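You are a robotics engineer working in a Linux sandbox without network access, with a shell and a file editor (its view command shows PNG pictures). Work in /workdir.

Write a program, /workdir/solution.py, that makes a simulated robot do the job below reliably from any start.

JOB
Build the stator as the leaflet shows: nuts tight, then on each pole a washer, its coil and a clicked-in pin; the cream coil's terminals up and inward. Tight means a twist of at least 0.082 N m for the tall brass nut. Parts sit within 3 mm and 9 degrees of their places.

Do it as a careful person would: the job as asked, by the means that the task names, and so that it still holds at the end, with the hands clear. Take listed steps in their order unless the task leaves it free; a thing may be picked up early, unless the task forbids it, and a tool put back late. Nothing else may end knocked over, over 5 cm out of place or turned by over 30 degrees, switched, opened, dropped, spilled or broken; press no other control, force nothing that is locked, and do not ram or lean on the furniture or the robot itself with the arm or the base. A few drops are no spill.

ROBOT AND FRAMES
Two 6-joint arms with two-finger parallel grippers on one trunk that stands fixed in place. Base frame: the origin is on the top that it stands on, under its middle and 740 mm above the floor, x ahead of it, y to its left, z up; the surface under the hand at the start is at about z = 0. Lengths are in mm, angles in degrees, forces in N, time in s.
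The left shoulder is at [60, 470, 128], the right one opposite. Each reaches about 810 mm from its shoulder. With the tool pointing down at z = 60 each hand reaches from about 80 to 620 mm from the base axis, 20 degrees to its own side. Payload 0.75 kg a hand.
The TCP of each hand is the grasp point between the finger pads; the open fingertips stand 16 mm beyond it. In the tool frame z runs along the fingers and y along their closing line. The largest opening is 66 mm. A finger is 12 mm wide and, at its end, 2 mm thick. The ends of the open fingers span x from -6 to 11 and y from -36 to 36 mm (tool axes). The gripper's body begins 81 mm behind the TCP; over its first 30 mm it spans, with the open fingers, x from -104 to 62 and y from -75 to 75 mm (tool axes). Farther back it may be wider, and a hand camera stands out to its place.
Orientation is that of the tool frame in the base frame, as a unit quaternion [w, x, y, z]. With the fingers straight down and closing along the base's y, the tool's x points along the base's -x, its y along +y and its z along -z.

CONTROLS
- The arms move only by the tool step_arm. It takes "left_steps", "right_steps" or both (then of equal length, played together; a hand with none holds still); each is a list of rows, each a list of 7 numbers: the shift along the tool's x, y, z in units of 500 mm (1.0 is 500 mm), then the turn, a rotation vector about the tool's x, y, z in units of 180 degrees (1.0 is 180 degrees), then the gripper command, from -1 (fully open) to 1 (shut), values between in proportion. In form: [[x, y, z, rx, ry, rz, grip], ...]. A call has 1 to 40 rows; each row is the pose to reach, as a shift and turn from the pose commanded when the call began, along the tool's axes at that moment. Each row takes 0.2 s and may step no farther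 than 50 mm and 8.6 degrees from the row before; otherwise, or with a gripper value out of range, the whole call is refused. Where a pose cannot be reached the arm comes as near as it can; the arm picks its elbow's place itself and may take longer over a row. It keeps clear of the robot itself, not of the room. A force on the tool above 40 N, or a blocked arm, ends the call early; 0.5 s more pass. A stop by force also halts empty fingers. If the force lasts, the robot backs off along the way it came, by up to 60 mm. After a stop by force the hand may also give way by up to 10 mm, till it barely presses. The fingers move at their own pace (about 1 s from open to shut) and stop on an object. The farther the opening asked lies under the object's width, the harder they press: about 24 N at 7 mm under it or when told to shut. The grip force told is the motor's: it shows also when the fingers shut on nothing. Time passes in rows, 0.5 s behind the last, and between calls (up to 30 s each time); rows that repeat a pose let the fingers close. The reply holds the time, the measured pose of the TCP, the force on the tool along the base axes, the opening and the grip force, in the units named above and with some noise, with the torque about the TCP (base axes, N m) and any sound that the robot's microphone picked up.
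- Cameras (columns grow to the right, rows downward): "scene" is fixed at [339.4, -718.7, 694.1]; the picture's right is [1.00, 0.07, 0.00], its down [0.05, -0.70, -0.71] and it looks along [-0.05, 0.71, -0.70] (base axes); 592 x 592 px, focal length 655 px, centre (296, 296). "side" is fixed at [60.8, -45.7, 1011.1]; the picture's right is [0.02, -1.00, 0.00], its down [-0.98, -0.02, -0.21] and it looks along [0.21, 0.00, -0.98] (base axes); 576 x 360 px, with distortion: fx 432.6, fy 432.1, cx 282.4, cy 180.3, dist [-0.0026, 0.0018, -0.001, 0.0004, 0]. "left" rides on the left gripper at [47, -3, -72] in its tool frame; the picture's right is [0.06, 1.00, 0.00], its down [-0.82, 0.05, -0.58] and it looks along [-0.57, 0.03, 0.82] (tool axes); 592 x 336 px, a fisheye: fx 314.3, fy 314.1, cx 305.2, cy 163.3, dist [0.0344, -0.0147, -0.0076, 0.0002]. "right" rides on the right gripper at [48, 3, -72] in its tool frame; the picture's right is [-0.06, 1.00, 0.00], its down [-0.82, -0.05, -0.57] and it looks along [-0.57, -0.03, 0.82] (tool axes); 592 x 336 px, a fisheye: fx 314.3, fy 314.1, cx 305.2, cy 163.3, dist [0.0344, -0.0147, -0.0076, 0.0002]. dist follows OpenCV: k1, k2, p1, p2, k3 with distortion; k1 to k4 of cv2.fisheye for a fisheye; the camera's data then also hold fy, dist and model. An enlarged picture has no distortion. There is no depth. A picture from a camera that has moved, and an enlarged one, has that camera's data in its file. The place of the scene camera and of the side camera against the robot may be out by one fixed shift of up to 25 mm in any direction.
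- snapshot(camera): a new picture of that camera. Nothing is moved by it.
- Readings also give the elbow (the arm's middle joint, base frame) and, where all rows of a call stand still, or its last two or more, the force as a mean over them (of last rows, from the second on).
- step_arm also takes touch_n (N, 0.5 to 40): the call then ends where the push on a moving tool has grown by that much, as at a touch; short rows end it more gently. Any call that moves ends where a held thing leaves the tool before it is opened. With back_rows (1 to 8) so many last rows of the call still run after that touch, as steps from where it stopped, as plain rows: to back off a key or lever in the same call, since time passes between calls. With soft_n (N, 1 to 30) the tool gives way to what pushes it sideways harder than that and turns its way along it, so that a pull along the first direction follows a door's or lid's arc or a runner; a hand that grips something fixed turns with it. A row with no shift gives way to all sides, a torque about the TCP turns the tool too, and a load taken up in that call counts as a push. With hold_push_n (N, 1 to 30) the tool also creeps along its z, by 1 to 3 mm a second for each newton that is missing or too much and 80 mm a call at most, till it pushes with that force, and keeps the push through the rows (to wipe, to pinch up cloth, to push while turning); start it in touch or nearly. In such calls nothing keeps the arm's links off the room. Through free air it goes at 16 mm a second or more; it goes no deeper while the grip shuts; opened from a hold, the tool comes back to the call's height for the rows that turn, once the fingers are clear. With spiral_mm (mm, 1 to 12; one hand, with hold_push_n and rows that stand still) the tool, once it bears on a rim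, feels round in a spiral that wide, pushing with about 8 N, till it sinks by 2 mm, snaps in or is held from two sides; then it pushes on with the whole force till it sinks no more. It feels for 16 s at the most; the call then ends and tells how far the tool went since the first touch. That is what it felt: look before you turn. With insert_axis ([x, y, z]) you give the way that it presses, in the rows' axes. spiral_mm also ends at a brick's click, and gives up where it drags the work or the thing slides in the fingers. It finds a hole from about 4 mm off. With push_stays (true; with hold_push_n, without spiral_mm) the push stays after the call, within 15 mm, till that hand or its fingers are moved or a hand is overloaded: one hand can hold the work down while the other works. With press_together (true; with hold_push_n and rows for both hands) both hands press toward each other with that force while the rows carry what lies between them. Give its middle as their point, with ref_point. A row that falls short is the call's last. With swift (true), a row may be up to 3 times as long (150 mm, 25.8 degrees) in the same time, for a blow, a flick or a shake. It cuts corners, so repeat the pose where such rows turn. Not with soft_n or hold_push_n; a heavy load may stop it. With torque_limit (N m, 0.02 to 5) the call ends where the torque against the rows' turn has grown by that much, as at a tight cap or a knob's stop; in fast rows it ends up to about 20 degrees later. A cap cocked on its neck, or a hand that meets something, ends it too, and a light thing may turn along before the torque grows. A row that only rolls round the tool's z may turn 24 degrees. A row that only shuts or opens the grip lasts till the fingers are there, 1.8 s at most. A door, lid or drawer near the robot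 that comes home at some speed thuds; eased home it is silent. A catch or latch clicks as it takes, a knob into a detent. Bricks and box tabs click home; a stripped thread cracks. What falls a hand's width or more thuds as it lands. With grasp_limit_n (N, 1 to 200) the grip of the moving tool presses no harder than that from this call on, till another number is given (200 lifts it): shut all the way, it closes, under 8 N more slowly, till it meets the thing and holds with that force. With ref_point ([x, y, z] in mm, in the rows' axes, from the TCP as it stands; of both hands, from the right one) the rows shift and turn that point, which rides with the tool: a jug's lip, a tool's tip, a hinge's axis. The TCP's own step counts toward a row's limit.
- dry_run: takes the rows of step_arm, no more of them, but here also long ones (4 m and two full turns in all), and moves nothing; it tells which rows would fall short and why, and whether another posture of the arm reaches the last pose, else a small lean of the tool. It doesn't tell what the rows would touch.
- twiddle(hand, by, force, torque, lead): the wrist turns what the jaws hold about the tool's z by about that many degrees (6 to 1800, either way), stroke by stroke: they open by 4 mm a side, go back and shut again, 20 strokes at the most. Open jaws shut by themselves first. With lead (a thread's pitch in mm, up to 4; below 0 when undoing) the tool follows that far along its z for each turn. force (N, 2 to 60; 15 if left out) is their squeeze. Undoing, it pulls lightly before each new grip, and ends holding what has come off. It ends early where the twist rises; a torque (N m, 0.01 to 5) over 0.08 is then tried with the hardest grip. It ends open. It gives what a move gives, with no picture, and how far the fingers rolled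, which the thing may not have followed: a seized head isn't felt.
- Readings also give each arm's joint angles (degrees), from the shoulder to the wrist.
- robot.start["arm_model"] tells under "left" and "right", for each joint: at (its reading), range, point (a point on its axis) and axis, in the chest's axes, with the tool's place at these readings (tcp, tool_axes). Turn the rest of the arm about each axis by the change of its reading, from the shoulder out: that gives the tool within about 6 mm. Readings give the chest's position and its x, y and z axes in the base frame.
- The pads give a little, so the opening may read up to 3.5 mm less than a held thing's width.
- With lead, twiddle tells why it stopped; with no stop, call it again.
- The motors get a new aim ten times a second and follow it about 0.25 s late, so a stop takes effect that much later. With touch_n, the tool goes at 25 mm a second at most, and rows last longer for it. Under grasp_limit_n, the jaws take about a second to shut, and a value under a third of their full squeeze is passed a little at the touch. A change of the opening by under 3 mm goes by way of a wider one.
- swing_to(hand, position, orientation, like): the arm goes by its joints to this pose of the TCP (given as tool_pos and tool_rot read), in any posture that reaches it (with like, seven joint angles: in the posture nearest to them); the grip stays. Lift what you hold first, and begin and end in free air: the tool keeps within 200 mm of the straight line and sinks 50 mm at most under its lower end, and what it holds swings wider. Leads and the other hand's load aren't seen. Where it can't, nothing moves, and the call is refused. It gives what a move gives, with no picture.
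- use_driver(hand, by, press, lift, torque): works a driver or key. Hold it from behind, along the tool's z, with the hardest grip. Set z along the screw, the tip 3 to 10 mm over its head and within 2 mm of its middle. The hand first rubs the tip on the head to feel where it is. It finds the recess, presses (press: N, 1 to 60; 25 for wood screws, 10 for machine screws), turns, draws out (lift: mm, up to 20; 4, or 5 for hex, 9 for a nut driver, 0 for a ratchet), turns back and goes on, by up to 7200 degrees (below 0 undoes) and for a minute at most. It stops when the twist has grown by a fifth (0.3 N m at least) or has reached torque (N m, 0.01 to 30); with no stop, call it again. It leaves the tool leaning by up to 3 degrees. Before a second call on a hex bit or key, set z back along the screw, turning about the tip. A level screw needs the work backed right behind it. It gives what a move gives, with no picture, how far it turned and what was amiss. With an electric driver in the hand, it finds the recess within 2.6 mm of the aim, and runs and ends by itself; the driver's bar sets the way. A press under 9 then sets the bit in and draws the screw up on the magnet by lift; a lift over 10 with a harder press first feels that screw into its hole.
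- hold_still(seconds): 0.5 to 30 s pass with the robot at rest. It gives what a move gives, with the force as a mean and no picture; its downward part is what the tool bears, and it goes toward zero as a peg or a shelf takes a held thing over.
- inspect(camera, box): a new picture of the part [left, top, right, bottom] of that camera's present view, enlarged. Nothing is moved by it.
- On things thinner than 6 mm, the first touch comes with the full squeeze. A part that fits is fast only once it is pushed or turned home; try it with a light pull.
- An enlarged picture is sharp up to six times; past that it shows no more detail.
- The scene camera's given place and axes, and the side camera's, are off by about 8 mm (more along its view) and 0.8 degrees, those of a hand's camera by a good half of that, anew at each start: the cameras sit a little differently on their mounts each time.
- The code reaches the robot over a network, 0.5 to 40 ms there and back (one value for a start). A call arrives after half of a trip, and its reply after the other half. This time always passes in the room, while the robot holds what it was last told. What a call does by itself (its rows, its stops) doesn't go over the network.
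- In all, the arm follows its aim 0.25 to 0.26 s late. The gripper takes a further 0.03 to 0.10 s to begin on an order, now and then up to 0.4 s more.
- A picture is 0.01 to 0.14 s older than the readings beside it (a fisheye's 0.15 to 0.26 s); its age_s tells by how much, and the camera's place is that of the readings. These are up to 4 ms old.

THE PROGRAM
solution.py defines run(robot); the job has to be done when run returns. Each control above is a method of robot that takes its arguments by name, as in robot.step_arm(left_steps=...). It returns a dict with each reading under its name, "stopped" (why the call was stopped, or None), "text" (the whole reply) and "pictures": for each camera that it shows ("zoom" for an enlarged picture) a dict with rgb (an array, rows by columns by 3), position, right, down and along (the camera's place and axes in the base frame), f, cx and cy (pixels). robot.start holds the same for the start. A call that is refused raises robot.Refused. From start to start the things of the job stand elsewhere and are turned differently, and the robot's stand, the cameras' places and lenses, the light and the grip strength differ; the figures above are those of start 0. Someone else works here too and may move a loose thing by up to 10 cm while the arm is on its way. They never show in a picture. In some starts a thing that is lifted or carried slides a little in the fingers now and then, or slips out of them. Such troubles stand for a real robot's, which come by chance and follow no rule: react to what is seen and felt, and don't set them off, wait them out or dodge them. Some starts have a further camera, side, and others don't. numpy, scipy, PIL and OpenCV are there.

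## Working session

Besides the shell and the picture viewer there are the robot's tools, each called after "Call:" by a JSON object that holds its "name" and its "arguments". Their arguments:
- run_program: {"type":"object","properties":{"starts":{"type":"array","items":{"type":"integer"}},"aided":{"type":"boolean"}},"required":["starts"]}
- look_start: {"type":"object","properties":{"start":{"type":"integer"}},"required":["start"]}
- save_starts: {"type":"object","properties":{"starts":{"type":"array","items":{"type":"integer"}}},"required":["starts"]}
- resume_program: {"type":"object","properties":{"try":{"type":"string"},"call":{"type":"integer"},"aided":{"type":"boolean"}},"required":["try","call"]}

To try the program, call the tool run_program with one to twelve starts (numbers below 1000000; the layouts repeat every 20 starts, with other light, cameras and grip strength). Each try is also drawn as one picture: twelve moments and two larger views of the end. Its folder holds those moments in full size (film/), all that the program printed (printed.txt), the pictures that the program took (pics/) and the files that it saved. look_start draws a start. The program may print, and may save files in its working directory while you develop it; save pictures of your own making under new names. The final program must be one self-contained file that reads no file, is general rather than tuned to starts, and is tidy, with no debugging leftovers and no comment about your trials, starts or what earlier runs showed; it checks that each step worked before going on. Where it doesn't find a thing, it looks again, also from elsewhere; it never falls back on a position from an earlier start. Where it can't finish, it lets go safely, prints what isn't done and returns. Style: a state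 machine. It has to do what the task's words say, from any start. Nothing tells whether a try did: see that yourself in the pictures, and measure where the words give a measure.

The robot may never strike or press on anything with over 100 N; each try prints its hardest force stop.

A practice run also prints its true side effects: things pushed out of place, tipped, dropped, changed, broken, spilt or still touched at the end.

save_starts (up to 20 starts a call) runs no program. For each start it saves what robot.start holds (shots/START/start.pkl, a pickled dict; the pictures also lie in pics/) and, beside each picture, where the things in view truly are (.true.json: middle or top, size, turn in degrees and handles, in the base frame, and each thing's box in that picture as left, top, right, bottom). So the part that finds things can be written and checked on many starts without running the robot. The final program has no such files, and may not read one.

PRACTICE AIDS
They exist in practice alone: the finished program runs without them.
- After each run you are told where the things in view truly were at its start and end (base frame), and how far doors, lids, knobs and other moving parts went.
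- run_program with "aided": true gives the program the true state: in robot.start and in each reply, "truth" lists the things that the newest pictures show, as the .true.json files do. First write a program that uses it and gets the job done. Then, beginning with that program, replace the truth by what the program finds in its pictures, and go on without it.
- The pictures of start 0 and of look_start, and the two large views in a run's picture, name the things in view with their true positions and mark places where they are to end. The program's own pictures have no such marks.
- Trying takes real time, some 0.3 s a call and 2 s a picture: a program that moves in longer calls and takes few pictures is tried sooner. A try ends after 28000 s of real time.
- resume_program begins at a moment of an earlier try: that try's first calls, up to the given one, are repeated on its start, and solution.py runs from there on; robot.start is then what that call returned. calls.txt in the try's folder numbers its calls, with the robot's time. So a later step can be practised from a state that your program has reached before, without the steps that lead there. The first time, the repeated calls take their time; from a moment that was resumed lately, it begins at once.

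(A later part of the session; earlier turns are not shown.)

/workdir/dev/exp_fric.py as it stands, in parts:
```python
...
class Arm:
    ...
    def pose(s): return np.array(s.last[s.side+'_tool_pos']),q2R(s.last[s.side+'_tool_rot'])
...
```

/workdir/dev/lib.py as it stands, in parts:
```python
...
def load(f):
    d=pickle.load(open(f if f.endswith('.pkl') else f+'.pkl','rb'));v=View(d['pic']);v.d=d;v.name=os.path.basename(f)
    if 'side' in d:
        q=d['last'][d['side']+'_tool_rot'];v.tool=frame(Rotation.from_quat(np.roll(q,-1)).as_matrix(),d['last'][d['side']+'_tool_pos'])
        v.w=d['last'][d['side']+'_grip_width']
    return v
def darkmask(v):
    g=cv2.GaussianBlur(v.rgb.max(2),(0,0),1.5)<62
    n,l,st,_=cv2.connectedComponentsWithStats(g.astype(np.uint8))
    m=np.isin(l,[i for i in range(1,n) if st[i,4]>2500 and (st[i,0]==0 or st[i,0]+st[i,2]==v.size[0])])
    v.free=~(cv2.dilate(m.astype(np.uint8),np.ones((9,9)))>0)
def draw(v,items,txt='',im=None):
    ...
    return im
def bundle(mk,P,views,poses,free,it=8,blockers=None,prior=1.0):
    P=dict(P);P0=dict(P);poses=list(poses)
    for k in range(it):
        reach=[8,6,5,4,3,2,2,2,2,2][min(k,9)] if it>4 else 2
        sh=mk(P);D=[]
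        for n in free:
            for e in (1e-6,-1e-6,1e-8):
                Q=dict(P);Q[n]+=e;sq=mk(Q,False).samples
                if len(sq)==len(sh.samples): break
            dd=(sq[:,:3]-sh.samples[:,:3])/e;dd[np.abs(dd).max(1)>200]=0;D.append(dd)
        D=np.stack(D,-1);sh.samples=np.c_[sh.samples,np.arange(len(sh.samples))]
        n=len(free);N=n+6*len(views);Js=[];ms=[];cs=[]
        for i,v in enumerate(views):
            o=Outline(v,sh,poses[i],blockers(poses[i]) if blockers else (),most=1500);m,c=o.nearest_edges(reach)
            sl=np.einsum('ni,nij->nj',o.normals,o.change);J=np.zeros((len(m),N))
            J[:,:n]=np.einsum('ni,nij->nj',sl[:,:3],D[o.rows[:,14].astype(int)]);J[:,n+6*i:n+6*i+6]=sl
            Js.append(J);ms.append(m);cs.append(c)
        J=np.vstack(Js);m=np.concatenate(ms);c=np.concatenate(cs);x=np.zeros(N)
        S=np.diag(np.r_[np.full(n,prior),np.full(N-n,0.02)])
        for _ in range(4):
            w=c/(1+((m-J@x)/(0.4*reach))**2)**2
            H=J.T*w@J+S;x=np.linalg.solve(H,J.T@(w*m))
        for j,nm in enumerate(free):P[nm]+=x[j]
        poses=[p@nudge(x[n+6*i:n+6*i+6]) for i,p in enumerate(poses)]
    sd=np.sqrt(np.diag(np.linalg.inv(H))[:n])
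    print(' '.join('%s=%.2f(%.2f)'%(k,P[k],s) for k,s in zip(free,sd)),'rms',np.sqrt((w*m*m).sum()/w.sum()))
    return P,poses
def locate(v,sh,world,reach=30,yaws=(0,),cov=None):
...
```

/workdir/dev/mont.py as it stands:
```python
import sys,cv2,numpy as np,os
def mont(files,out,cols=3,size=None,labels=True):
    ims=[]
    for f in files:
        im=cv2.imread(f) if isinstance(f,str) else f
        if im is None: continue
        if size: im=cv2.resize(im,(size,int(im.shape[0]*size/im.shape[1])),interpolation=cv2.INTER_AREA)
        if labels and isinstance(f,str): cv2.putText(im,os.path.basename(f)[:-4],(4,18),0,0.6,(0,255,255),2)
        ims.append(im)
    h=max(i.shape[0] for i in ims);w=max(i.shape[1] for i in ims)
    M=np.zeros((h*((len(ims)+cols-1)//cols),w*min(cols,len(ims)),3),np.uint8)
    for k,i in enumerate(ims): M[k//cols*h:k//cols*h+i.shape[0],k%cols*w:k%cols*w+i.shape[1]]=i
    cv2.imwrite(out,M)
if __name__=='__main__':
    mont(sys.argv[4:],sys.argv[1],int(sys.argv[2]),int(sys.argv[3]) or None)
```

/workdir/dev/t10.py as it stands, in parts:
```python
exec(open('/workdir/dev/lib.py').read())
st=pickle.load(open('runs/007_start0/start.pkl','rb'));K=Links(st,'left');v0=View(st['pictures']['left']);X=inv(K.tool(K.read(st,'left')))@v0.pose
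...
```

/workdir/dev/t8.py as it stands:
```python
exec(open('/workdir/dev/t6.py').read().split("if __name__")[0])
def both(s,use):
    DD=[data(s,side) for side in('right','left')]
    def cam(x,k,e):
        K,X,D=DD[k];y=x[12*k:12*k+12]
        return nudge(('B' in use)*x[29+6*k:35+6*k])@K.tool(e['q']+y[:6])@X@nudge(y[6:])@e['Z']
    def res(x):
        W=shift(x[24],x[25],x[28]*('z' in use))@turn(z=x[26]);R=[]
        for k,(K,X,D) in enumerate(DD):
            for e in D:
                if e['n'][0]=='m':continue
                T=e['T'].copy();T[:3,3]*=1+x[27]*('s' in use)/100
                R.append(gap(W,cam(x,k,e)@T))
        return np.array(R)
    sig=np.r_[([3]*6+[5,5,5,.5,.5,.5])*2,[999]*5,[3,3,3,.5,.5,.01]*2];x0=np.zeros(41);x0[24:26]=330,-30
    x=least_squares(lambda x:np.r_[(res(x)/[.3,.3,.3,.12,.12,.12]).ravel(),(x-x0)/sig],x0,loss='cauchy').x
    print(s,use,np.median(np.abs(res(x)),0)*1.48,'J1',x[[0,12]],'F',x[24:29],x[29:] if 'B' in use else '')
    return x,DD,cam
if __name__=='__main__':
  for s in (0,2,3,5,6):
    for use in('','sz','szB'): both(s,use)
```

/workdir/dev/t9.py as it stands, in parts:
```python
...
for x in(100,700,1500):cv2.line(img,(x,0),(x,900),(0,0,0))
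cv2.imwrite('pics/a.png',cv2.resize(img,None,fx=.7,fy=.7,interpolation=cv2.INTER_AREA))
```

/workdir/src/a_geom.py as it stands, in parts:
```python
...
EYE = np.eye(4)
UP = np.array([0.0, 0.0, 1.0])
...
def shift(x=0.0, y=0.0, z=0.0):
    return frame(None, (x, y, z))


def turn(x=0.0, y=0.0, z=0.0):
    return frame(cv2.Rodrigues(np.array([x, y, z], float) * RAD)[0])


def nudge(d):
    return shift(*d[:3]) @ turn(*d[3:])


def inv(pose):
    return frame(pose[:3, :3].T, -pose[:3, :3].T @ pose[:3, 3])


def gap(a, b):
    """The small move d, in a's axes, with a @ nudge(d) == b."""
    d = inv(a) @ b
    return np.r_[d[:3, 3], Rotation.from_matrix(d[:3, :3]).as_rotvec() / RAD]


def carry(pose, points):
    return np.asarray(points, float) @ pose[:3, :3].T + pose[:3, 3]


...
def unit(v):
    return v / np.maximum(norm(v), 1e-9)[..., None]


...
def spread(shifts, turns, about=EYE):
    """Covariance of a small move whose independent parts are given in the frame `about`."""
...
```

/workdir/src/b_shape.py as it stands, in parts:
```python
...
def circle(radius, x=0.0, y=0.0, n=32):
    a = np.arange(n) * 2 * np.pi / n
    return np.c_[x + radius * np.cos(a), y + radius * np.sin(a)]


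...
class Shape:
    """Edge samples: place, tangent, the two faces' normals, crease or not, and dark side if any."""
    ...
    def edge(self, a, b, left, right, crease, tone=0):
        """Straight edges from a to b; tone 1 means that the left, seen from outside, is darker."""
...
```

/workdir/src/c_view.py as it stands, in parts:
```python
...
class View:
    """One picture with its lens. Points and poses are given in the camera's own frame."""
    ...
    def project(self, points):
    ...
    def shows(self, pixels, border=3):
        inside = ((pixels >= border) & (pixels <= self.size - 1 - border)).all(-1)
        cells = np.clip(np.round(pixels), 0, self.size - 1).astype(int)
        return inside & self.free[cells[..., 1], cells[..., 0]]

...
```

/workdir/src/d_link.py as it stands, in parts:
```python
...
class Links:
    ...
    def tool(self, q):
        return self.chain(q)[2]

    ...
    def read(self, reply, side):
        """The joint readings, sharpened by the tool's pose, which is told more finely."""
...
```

```bash
cd /workdir; cat > dev/t11.py <<'E'
exec(open('/workdir/dev/t8.py').read().split("if __name__")[0].replace("exec(open('/workdir/dev/t6.py').read().split(\"","exec(open('/workdir/dev/t6.py').read().split('if __name__')[0])#") if False else open('/workdir/dev/t8.py').read().rsplit("if __name__",1)[0])
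M=[[],[]];G=[[],[]]
for s in (0,2,3,5,6):
    x,DD,cam=both(s,'sz')
    for k in(0,1):
        X=DD[k][1];M[k].append(gap(EYE,X@nudge(x[12*k+6:12*k+12])));G[k].append(gap(EYE,X))
for k in(0,1): print(np.c_[M[k],G[k]],'\n',np.mean(M[k],0),np.std(M[k],0))
E
OMP_NUM_THREADS=1 python3 dev/t11.py | tail -14
```

```text
5 sz [0.15 0.23 0.27 0.13 0.12 0.17] J1 [-1.75 -1.14] F [353.8   52.55   0.15  -0.45  -1.45] 
6 sz [0.21 0.17 0.37 0.07 0.24 0.1 ] J1 [1.57 0.62] F [289.71  -1.86   0.04  -0.71  -3.02] 
[[ 41.91   8.75 -69.35 -26.37 -28.75  90.28  47.69   2.42 -71.12 -26.81 -28.62  90.29]
 [ 42.31   0.39 -66.11 -26.52 -28.75  90.17  47.47   3.23 -71.1  -26.8  -28.55  90.26]
 [ 41.93   2.18 -75.4  -26.65 -28.49  90.28  47.76   2.82 -70.87 -27.   -28.56  90.23]
 [ 52.16   3.29 -76.79 -27.34 -28.24  90.15  47.92   2.62 -71.33 -26.88 -28.54  90.18]
 [ 51.57   7.39 -72.57 -26.74 -28.96  89.94  47.39   3.32 -71.13 -26.86 -28.62  90.15]] 
 [ 45.97   4.4  -72.04 -26.73 -28.64  90.16] [4.82 3.17 3.91 0.33 0.25 0.12]
[[ 50.93  -2.62 -75.6  -27.84 -25.91  83.74  48.83  -2.9  -72.07 -28.14 -26.48  83.64]
 [ 45.91   0.9  -66.85 -27.69 -26.26  83.6   46.02  -3.9  -72.06 -28.07 -26.37  83.61]
 [ 46.74  -6.23 -67.82 -28.17 -26.55  83.48  47.95  -4.52 -71.65 -28.23 -26.42  83.56]
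 [ 53.22  -2.64 -77.35 -27.36 -26.18  83.57  49.07  -1.76 -71.96 -28.06 -26.47  83.58]
 [ 52.08  -2.11 -75.64 -28.12 -26.68  83.45  47.07  -4.28 -71.8  -28.06 -26.48  83.51]] 
 [ 49.78  -2.54 -72.65 -27.84 -26.32  83.57] [2.92 2.26 4.4  0.3  0.28 0.1 ]
```

```bash
cd /workdir; python3 - <<'E'
s=open('dev/lib.py').read()
s=s.replace("blockers=None,prior=1.0):","blockers=None,prior=1.0,hold=0.02,maker=None):").replace("np.full(N-n,0.02)","np.tile(np.broadcast_to(hold,6),len(views))")
open('dev/lib.py','w').write(s)
E
cat > dev/t12.py <<'E'
exec(open('/workdir/dev/t8.py').read().rsplit("if __name__",1)[0])
x,DD,cam=both(0,'sz');X=DD[0][1]@nudge(x[6:12])
V=[load('runs/006_start0/'+n) for n in('dith0','fing0','fing1','fing2')]
def m_finger(P,solids=True):
    s=Shape(1.0)
    a=np.array([[P['xa'],P['yi'],P['zt']],[P['xb'],P['yi'],P['zt']],[P['xb'],P['yi']+P['tt'],P['zt']],[P['xa'],P['yi']+P['tt'],P['zt']]])
    b=np.array([[P['Xa'],P['Yi'],-25],[P['Xb'],P['Yi'],-25],[P['Xb'],P['Yo'],-25],[P['Xa'],P['Yo'],-25]])
    for sg in P['sg']:
        A,B=a*[1,sg,1],b*[1,sg,1];c=(A+B).mean(0)/2
        n=unit(np.cross(np.roll(A,-1,0)-A,B-A));n*=np.sign(((A-c)*n).sum(1))[:,None]
        s.edge(A,B,n,np.roll(n,1,0),0);s.edge(A,np.roll(A,-1,0),n,np.tile(UP,(4,1)),0)
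    return s
out=[]
for sg in(1,-1):
    P=dict(xa=-6,xb=6,yi=0,tt=1.5,zt=16,Xa=-20,Xb=20,Yi=2.5,Yo=18,sg=[sg])
    T=[inv(X)@shift(0,sg*v.w/2) for v in V]
    for k in range(2):P,_=bundle(m_finger,P,V,T,'xa xb yi tt zt Xa Xb Yi Yo'.split(),8,hold=1e7,prior=0.3)
    for i,(v,t) in enumerate(zip(V,T)):
        im=draw(v,[(m_finger(P),t)],'',None if sg==1 else out[i])
        if sg==1:out.append(im)
mont([o[100:500] for o in out],'pics/a.png',2)
E
OMP_NUM_THREADS=1 python3 dev/t12.py
```

```text
0 sz [0.16 0.19 0.16 0.11 0.18 0.12] J1 [-1.23  0.15] F [346.94 -50.16  -0.27  -0.69  -2.03] 
xa=-2.18(0.16) xb=7.88(0.12) yi=-0.19(0.04) tt=1.71(0.23) zt=15.14(0.24) Xa=-16.99(0.23) Xb=15.21(0.17) Yi=3.81(0.07) Yo=20.36(0.42) rms 0.17016187575116615
xa=-2.18(0.16) xb=7.88(0.12) yi=-0.19(0.04) tt=1.71(0.23) zt=15.14(0.24) Xa=-16.99(0.23) Xb=15.21(0.17) Yi=3.81(0.07) Yo=20.36(0.42) rms 0.17024100327677286
xa=-1.59(0.20) xb=8.06(0.14) yi=-0.04(0.10) tt=1.32(0.42) zt=14.90(0.26) Xa=-24.53(1.07) Xb=16.12(0.29) Yi=7.01(0.38) Yo=18.36(0.98) rms 0.24346036152062694
xa=-1.92(0.15) xb=8.02(0.14) yi=0.01(0.09) tt=1.29(0.43) zt=15.01(0.25) Xa=-16.90(0.26) Xb=16.15(0.29) Yi=4.31(0.13) Yo=18.27(0.98) rms 0.20466940244573256
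```

View /workdir/pics/a.png

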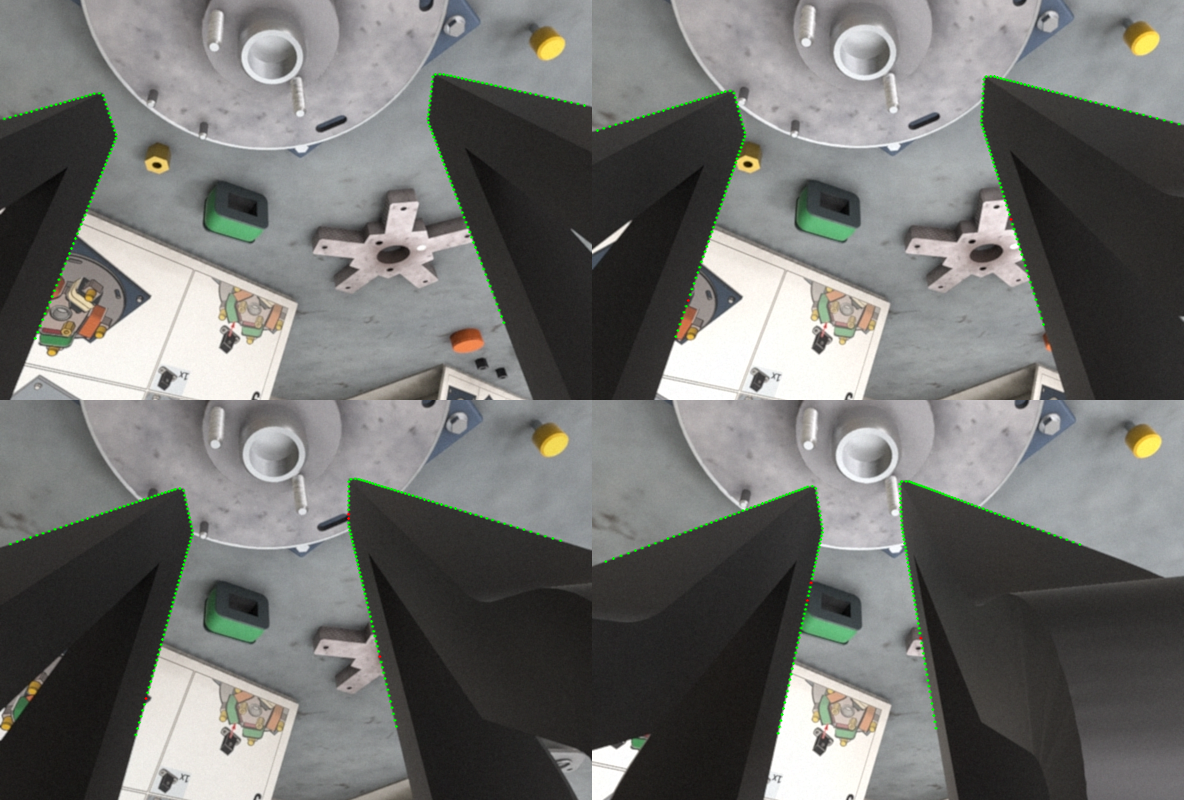

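```bash
cd /workdir; python3 - <<'E'
import json
d=json.load(open('/workdir/shots/0/pics/000_scene.true.json'))
seen=set()
for t in (d if isinstance(d,list) else d['things']):
    if t['name'] not in seen: print(t); seen.add(t['name'])
E
cat > dev/t13.py <<'E'
exec(open('/workdir/dev/t8.py').read().rsplit("if __name__",1)[0])
x,DD,cam=both(0,'sz')
R='runs/005_start0/';out=[]
def cload(n):
    v=load(R+n);darkmask(v);k=int(v.d['side']=='left');K,X,_=DD[k]
    v.pose=shift(0,0,-x[28]*0)@K.tool(K.read(v.d['last'],v.d['side'])+x[12*k:12*k+6])@X@nudge(x[12*k+6:12*k+12]);return v
def cal(mk,P,names,world,free,yaws=(0,)):
    V=[cload(n) for n in names];sh=mk(P)
    F=[locate(v,sh,w,8,yaws,cov=spread(3,(.3,.3,3))) for v,w in zip(V,world if isinstance(world,list) else [world]*len(V))]
    T=[f.pose for f in F]
    for k in range(2):P,T=bundle(mk,P,V,T,free.split(),hold=[.02,.02,.02,300,300,.1])
    sh=mk(P)
    for v,t in zip(V,T):
        im=draw(v,[(sh,t)],'');c=v.project(t[:3,3]).astype(int);h=int(v.f[0]*(17 if 'p' in v.name else 32)/t[2,3]);im=cv2.getRectSubPix(im,(2*h,2*h),(float(c[0]),float(c[1])))
        out.append(cv2.resize((255*(im/255.)**0.7).astype(np.uint8),(400,400)));print('   ',v.name,gap(EYE,v.pose@t))
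    return P,T,V
cal(m_pin,P_pin,['p0','p1'],shift(259,-71,10),'H c c2 r L t t2')
cal(m_pickup,P_pickup,['k0','k1','k2','k3'],shift(78,-301,0)@turn(z=36),'fx fr ft bx by br e Rh yh H Rn zn')
cal(m_washer,P_washer,['w0','w1','w2','w3'],shift(297,-322,18.5)@turn(z=-86),'hz r by bz t')
cal(m_coil,P_coil,['g0','g1','g2','o0','o1'],[shift(245,286,15)@turn(z=74)]*3+[shift(218,130,15)@turn(z=35)]*2,'hz r by bz hx t e wy wz wr')
cal(m_coil,P_coil,['c0','c1','c2','c4','c5'],shift(180,-41,15)@turn(z=-53),'hz r by bz hx t e wy wz wr')
mont(out,'pics/a.png',5)
E
OMP_NUM_THREADS=1 python3 dev/t13.py
```

```text
{'name': 'five-pole core', 'centre': [424.0, 154.0, 6.0], 'size': [123.0, 117.0, 12.0], 'yaw': -114.0, 'tilt': 0, 'foot_top_z': [0.0, 12.0], 'box': [363, 214, 434, 265]}
{'name': 'red pole washer', 'centre': [288.0, -194.0, 19.0], 'size': [2.0, 35.0, 27.0], 'yaw': -86.0, 'tilt': 0, 'foot_top_z': [5.0, 32.0], 'box': [285, 383, 312, 393]}
{'name': 'cream source coil', 'centre': [180.0, -41.0, 18.0], 'size': [22.0, 37.0, 36.0], 'yaw': -53.0, 'tilt': 0, 'foot_top_z': [0.0, 36.0], 'box': [223, 292, 250, 321]}
{'name': 'copper lighting coil', 'centre': [218.0, 130.0, 15.0], 'size': [19.0, 38.0, 30.0], 'yaw': 35.0, 'tilt': 0, 'foot_top_z': [0.0, 30.0], 'box': [264, 224, 284, 250]}
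{'name': 'green charging coil', 'centre': [245.0, 286.0, 15.0], 'size': [19.0, 38.0, 30.0], 'yaw': 74.0, 'tilt': 0, 'foot_top_z': [0.0, 30.0], 'box': [286, 175, 309, 196]}
{'name': 'black pickup', 'centre': [78.0, -301.0, 14.0], 'size': [38.0, 13.0, 27.0], 'yaw': 126.0, 'tilt': 0, 'foot_top_z': [0.0, 27.0], 'box': [114, 437, 135, 468]}
{'name': 'tall brass nut', 'centre': [462.0, -31.0, 6.0], 'size': [12.0, 14.0, 12.0], 'yaw': 74.0, 'tilt': 0, 'foot_top_z': [0.0, 12.0], 'box': [418, 311, 428, 323]}
{'name': 'yellow locking pin', 'centre': [259.0, -71.0, 11.0], 'size': [12.0, 12.0, 22.0], 'yaw': -61.0, 'tilt': 0, 'foot_top_z': [0.0, 22.0], 'box': [282, 318, 290, 331]}
0 sz [0.16 0.19 0.16 0.11 0.18 0.12] J1 [-1.23  0.15] F [346.94 -50.16  -0.27  -0.69  -2.03] 
H=10.66(0.04) c=1.04(0.02) c2=1.00(0.01) r=2.07(0.02) L=11.13(0.71) t=-0.18(0.71) t2=0.71(1.00) rms 0.269785087892044
H=10.66(0.04) c=1.04(0.02) c2=1.00(0.01) r=2.07(0.02) L=11.12(0.71) t=-0.17(0.71) t2=0.71(1.00) rms 0.264849057874978
    p0 [260.01 -72.05  10.9    0.09  -0.32   2.15]
    p1 [258.92 -70.44  11.34  -0.5   -0.18   1.26]
fx=6.53(0.01) fr=4.08(0.04) ft=-0.00(0.06) bx=6.20(0.02) by=8.81(0.03) br=0.99(0.09) e=2.30(0.71) Rh=2.28(1.00) yh=13.94(1.00) H=25.58(0.71) Rn=2.79(0.07) zn=15.46(0.16) rms 0.32041435658980144
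fx=6.53(0.01) fr=4.08(0.04) ft=-0.00(0.06) bx=6.18(0.02) by=8.79(0.03) br=0.87(0.09) e=2.08(0.71) Rh=2.28(1.00) yh=13.94(1.00) H=25.81(0.71) Rn=3.02(0.05) zn=15.37(0.15) rms 0.29163814254821396
    k0 [  72.87 -302.24    1.29   -0.38    0.28   36.29]
    k1 [  75.46 -299.59    5.07    0.42   -0.01   36.34]
    k2 [  75.16 -298.95    4.      0.27    0.73   35.91]
    k3 [  75.18 -299.73    3.71    0.45   -0.07   35.48]
hz=13.30(0.02) r=3.82(0.08) by=10.54(0.02) bz=7.02(0.02) t=1.59(0.02) rms 0.28963412727980886
hz=13.30(0.02) r=3.82(0.08) by=10.54(0.02) bz=7.02(0.02) t=1.59(0.02) rms 0.2895643505134974
    w0 [ 294.78 -321.75   17.77    0.29    0.19  -86.03]
    w1 [ 295.56 -321.59   19.06    0.05   -0.12  -87.05]
    w2 [ 295.73 -321.93   15.58   -0.68    0.29  -86.21]
    w3 [ 296.72 -320.34   15.7     1.71   -0.19  -86.21]
hz=14.89(0.04) r=5.80(0.05) by=10.50(0.02) bz=7.13(0.02) hx=9.84(0.02) t=1.46(0.01) e=0.46(0.06) wy=18.00(0.15) wz=13.70(0.03) wr=5.24(0.31) rms 0.2959200417217822
hz=14.88(0.04) r=5.79(0.05) by=10.49(0.02) bz=7.10(0.02) hx=9.88(0.02) t=1.49(0.01) e=0.52(0.05) wy=18.40(0.10) wz=14.47(0.02) wr=7.23(0.21) rms 0.2770175291400981
    g0 [239.66 284.44  11.57   0.09  -0.16  74.1 ]
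    g1 [247.89 284.27   9.49   0.59   0.19  73.72]
    g2 [244.77 284.61  12.76  -0.16   1.42  72.89]
    o0 [218.27 129.03  11.17  -0.11   0.13  35.29]
    o1 [215.32 128.    12.25  -0.3   -0.38  34.16]
hz=14.98(0.04) r=6.80(0.08) by=10.83(0.03) bz=7.07(0.02) hx=9.66(0.03) t=1.78(0.02) e=0.47(0.05) wy=18.56(0.05) wz=14.52(0.03) wr=7.17(0.14) rms 0.3573204450064421
hz=14.99(0.03) r=6.79(0.08) by=10.83(0.03) bz=7.05(0.02) hx=9.68(0.02) t=1.77(0.02) e=0.49(0.05) wy=18.54(0.05) wz=14.47(0.03) wr=7.42(0.14) rms 0.3346345964238165
    c0 [176.68 -34.9    7.27   0.18  -0.18 -53.6 ]
    c1 [181.95 -39.34  13.46   0.28  -0.07 -52.54]
    c2 [178.84 -41.36  12.03  -0.95   0.86 -55.06]
    c4 [181.32 -48.02  10.46   0.17   0.37 -53.79]
    c5 [179.72 -47.07  11.95   1.28   0.49 -52.26]
```

View /workdir/pics/a.png

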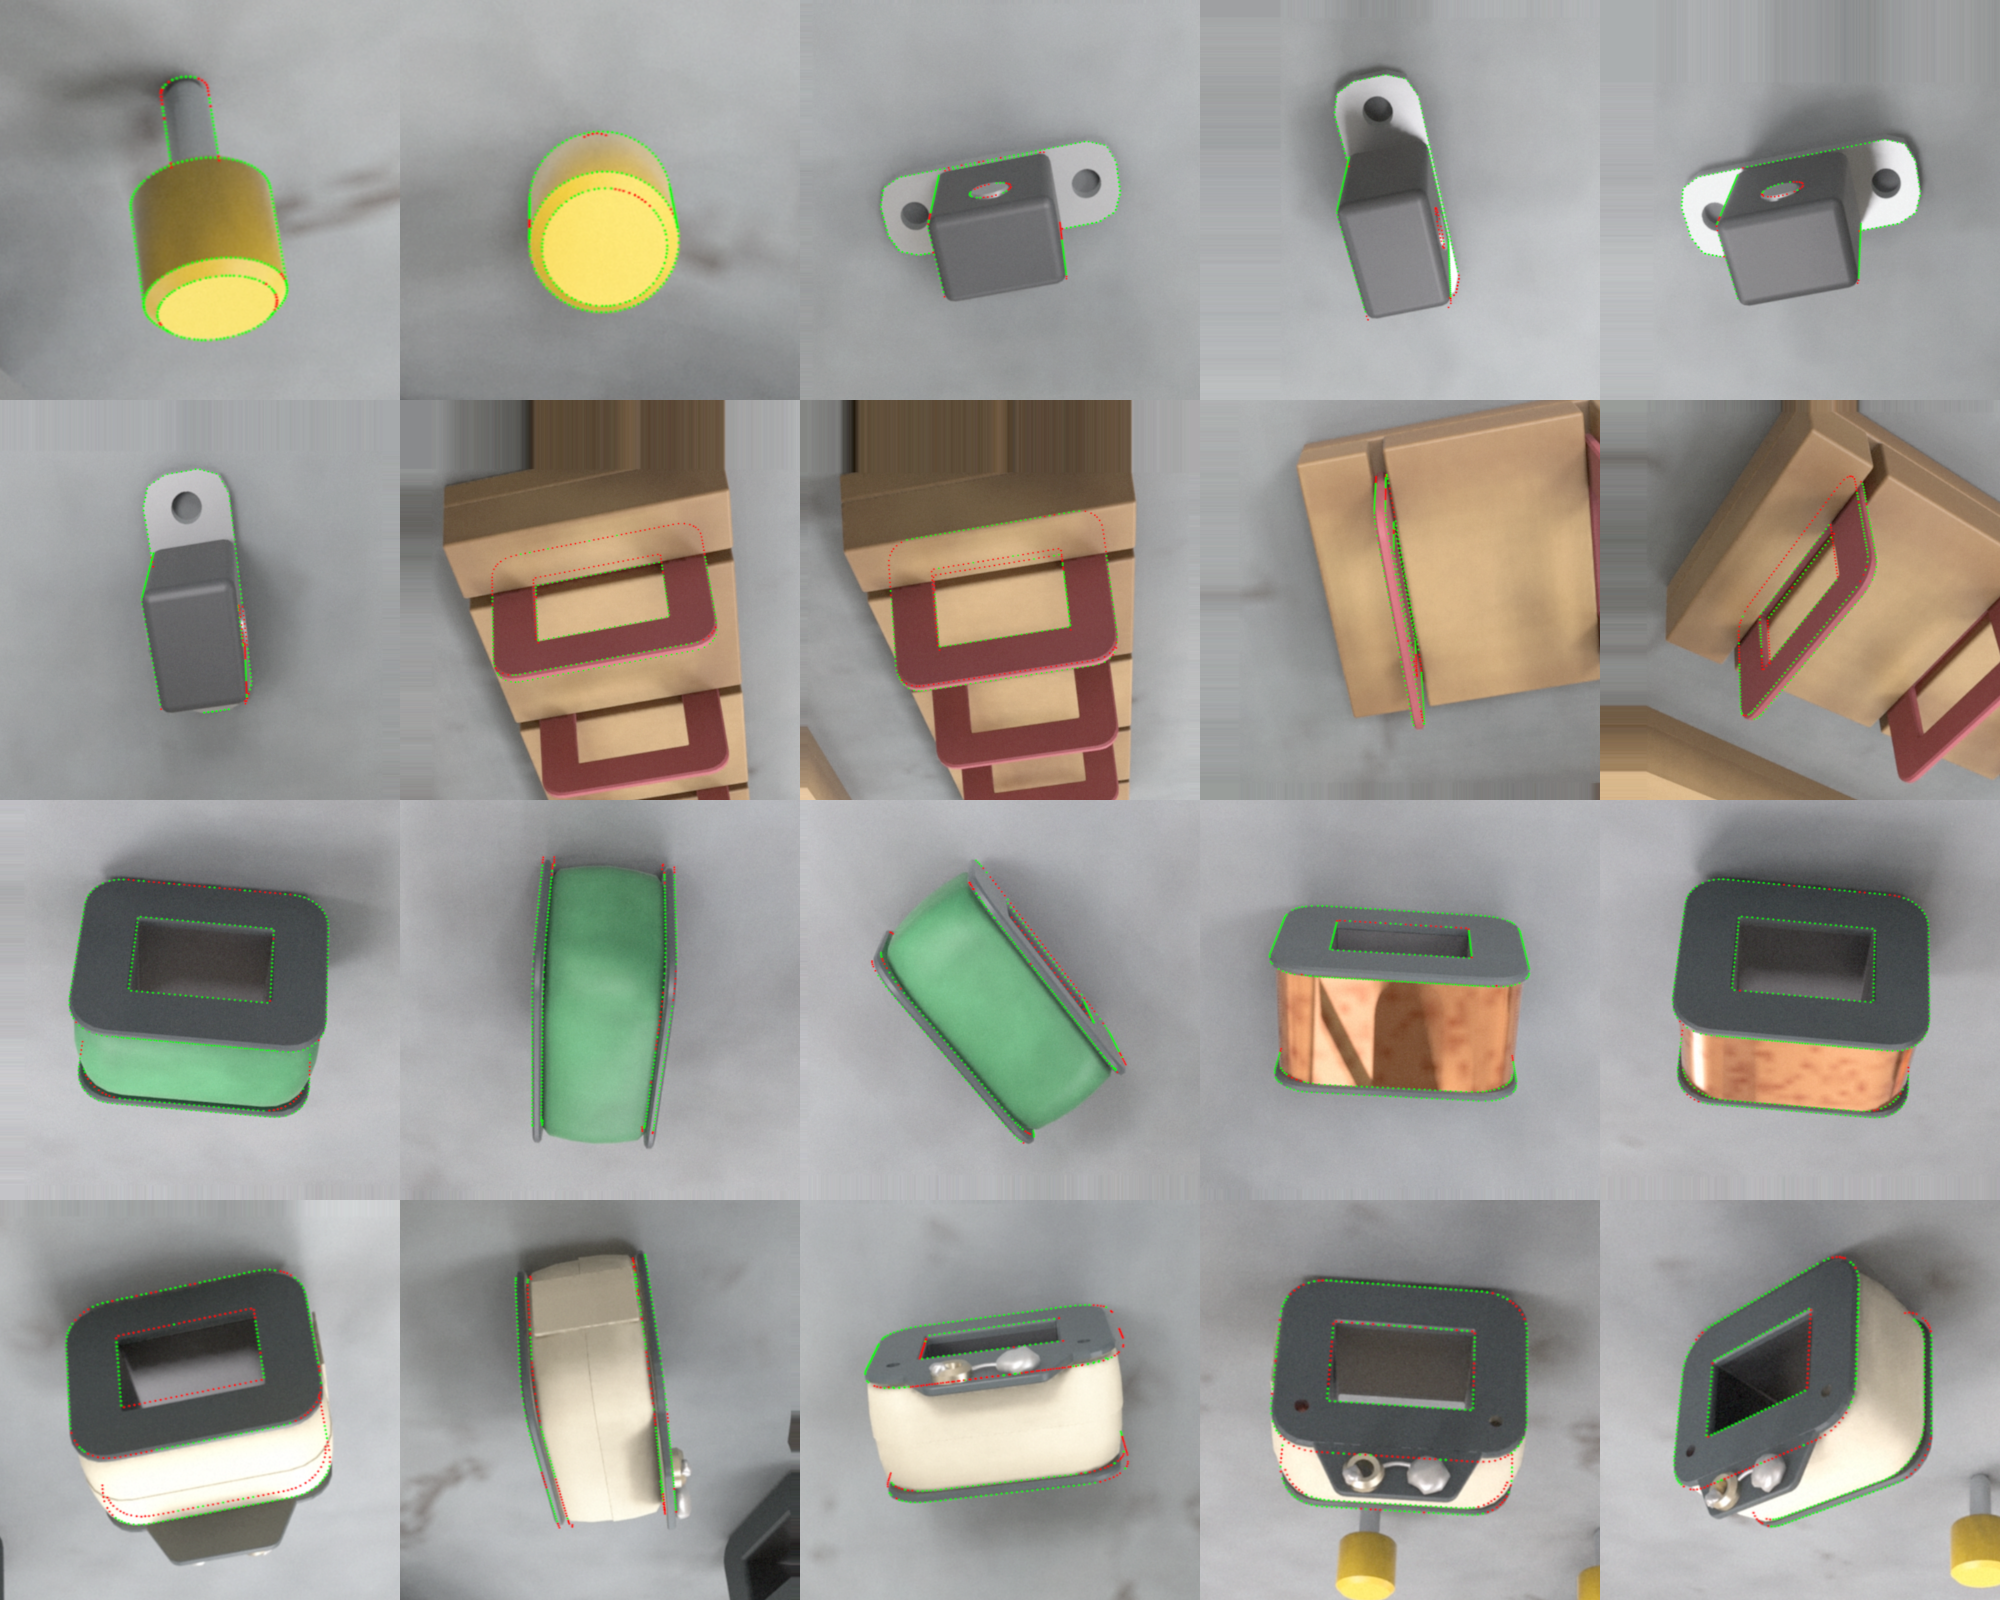

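```bash
cd /workdir; cat > dev/t14.py <<'E'
exec(open('/workdir/dev/t8.py').read().rsplit("if __name__",1)[0])
out=[]
for s in (0,2,3,5,6,7):
    x,DD,cam=both(s,'s');gx,gy=np.meshgrid(np.arange(750,-50,-1.5),np.arange(500,-600,-1.5),indexing='ij');P=np.stack([gx,gy,0*gx],-1)
    ims=[]
    for k,(K,X,D) in enumerate(DD):
        for f in sorted(glob.glob(f'runs/007_start{s}/{"rl"[k]}[0-9][0-9].pkl')):
            v=load(f);darkmask(v);T=K.tool(v.d['q']+x[12*k:12*k+6])@X@nudge(x[12*k+6:12*k+12])
            c=carry(inv(T),P);u=v.project(c);ok=v.shows(u)&(c[...,2]>0)
            im=cv2.remap(v.rgb,u.astype(np.float32),None,cv2.INTER_LINEAR).astype(np.float32);im[~ok]=np.nan;ims.append(im)
    import warnings;warnings.simplefilter('ignore')
    im=np.nan_to_num(np.nanmedian(ims,0)).astype(np.uint8)[:,:,::-1].copy()
    for a in range(0,800,100):cv2.line(im,(0,int((750-a)/1.5)),(12,int((750-a)/1.5)),(0,255,255));cv2.putText(im,str(a),(14,int((750-a)/1.5)+4),0,.4,(0,255,255))
    for a in range(-500,500,100):cv2.putText(im,'|%d'%a,(int((500-a)/1.5)-1,528),0,.4,(0,255,255))
    out.append(im)
mont(out,'pics/a.png',2)
E
OMP_NUM_THREADS=1 python3 dev/t14.py >/dev/null
```

```text
(no output)
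```

View /workdir/pics/a.png

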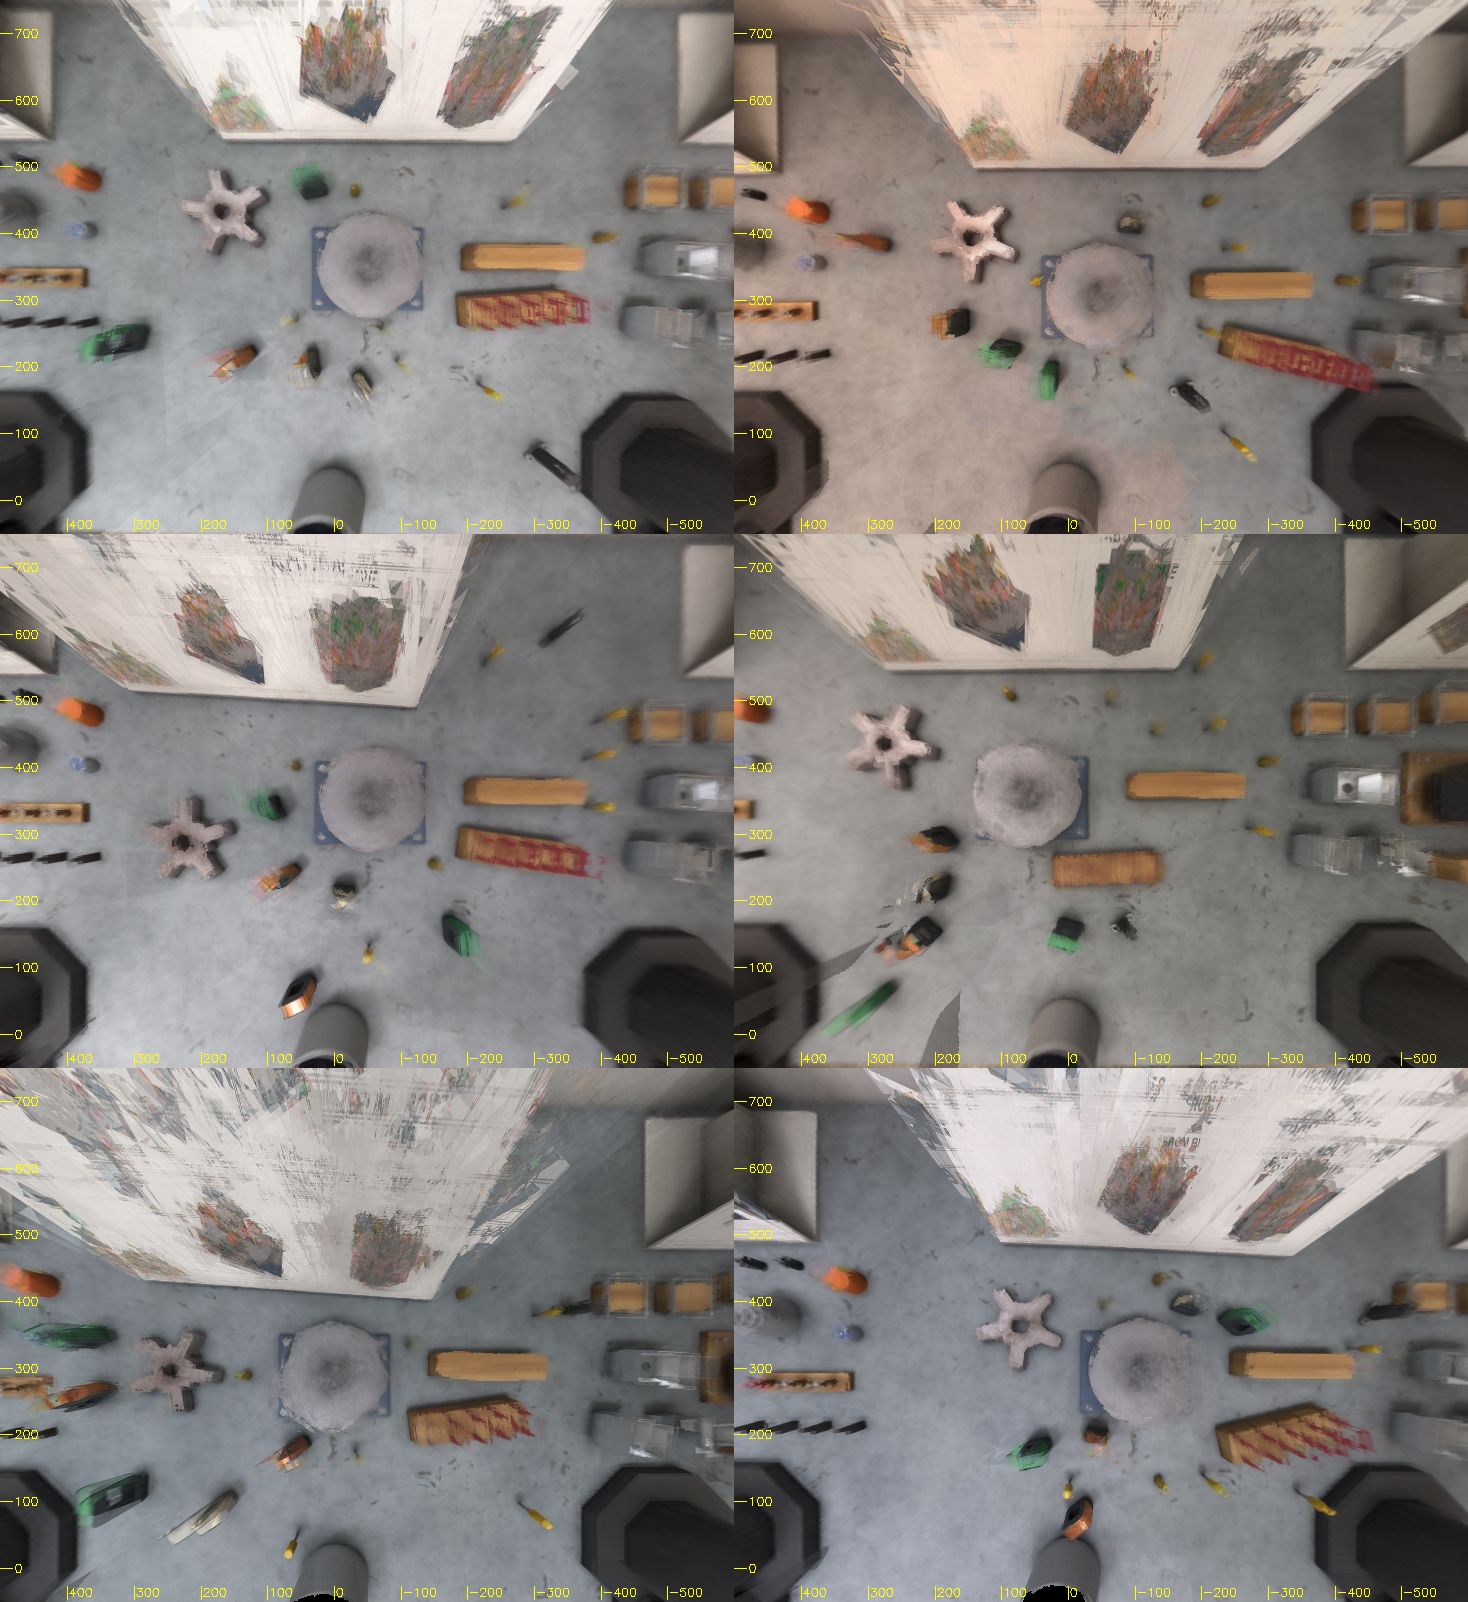

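```bash
cd /workdir; python3 - <<'E'
import pickle,cv2,sys
sys.path.insert(0,'dev');from mont import mont
o=[]
for s in (3,5,6):
    st=pickle.load(open(f'shots/{s}/start.pkl','rb'));o.append(st['pictures']['scene']['rgb'][:,:,::-1].copy())
mont(o,'pics/a.png',3)
E
```

```text
(no output)
```

View /workdir/pics/a.png

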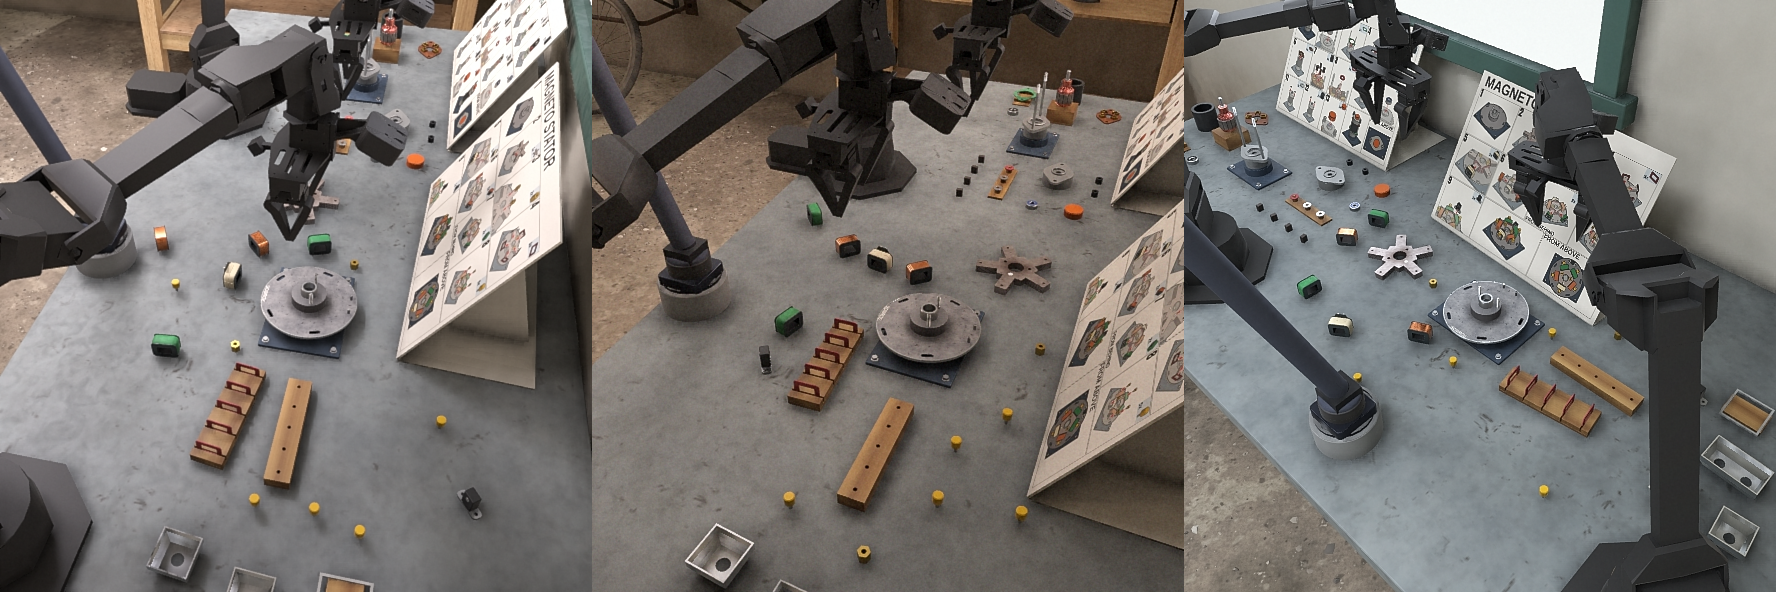

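```bash
cd /workdir; cat > dev/t15.py <<'E'
exec(open('/workdir/dev/lib.py').read())
from scipy.optimize import least_squares
v=View(pickle.load(open('shots/6/start.pkl','rb'))['pictures']['scene'])
px=np.array([[244,231],[411,324],[300,69],[494,158]])
def pts(x):
    T=shift(x[0],x[1])@turn(z=x[2])@turn(y=x[3]);return carry(T,[[0,217.5,0],[0,-217.5,0],[0,217.5,x[4]],[0,-217.5,x[4]]])
r=least_squares(lambda x:np.r_[(v.project(carry(inv(nudge(x[5:])@v.pose),pts(x)))-px).ravel(),x[5:]/[15,15,15,.8,.8,.8]],np.r_[420,70,0,25,330,np.zeros(6)]);print(r.x,r.fun)
v=View(pickle.load(open('shots/5/start.pkl','rb'))['pictures']['scene']);im=v.rgb[:,:,::-1].copy()
for c,rad,z in((0,48,0),(0,48,40),(0,36,75),(0,30,105),(-40,20,200),(-80,20,300)):
    cv2.polylines(im,[v.project(carry(inv(v.pose),np.c_[circle(rad,c),np.full(32,z)])).astype(int)],True,(0,255,0))
cv2.imwrite('pics/a.png',cv2.resize(im[60:340,0:220],None,fx=2,fy=2))
E
python3 dev/t15.py
```

```text
[470.02 112.88   1.61  28.59 336.94  -0.     0.    77.7   -1.37  -1.86   0.  ] [ 0.12 -4.37  0.2   3.45 -1.01  3.38  0.6  -3.01 -0.    0.    5.18 -1.71 -2.33  0.  ]
```

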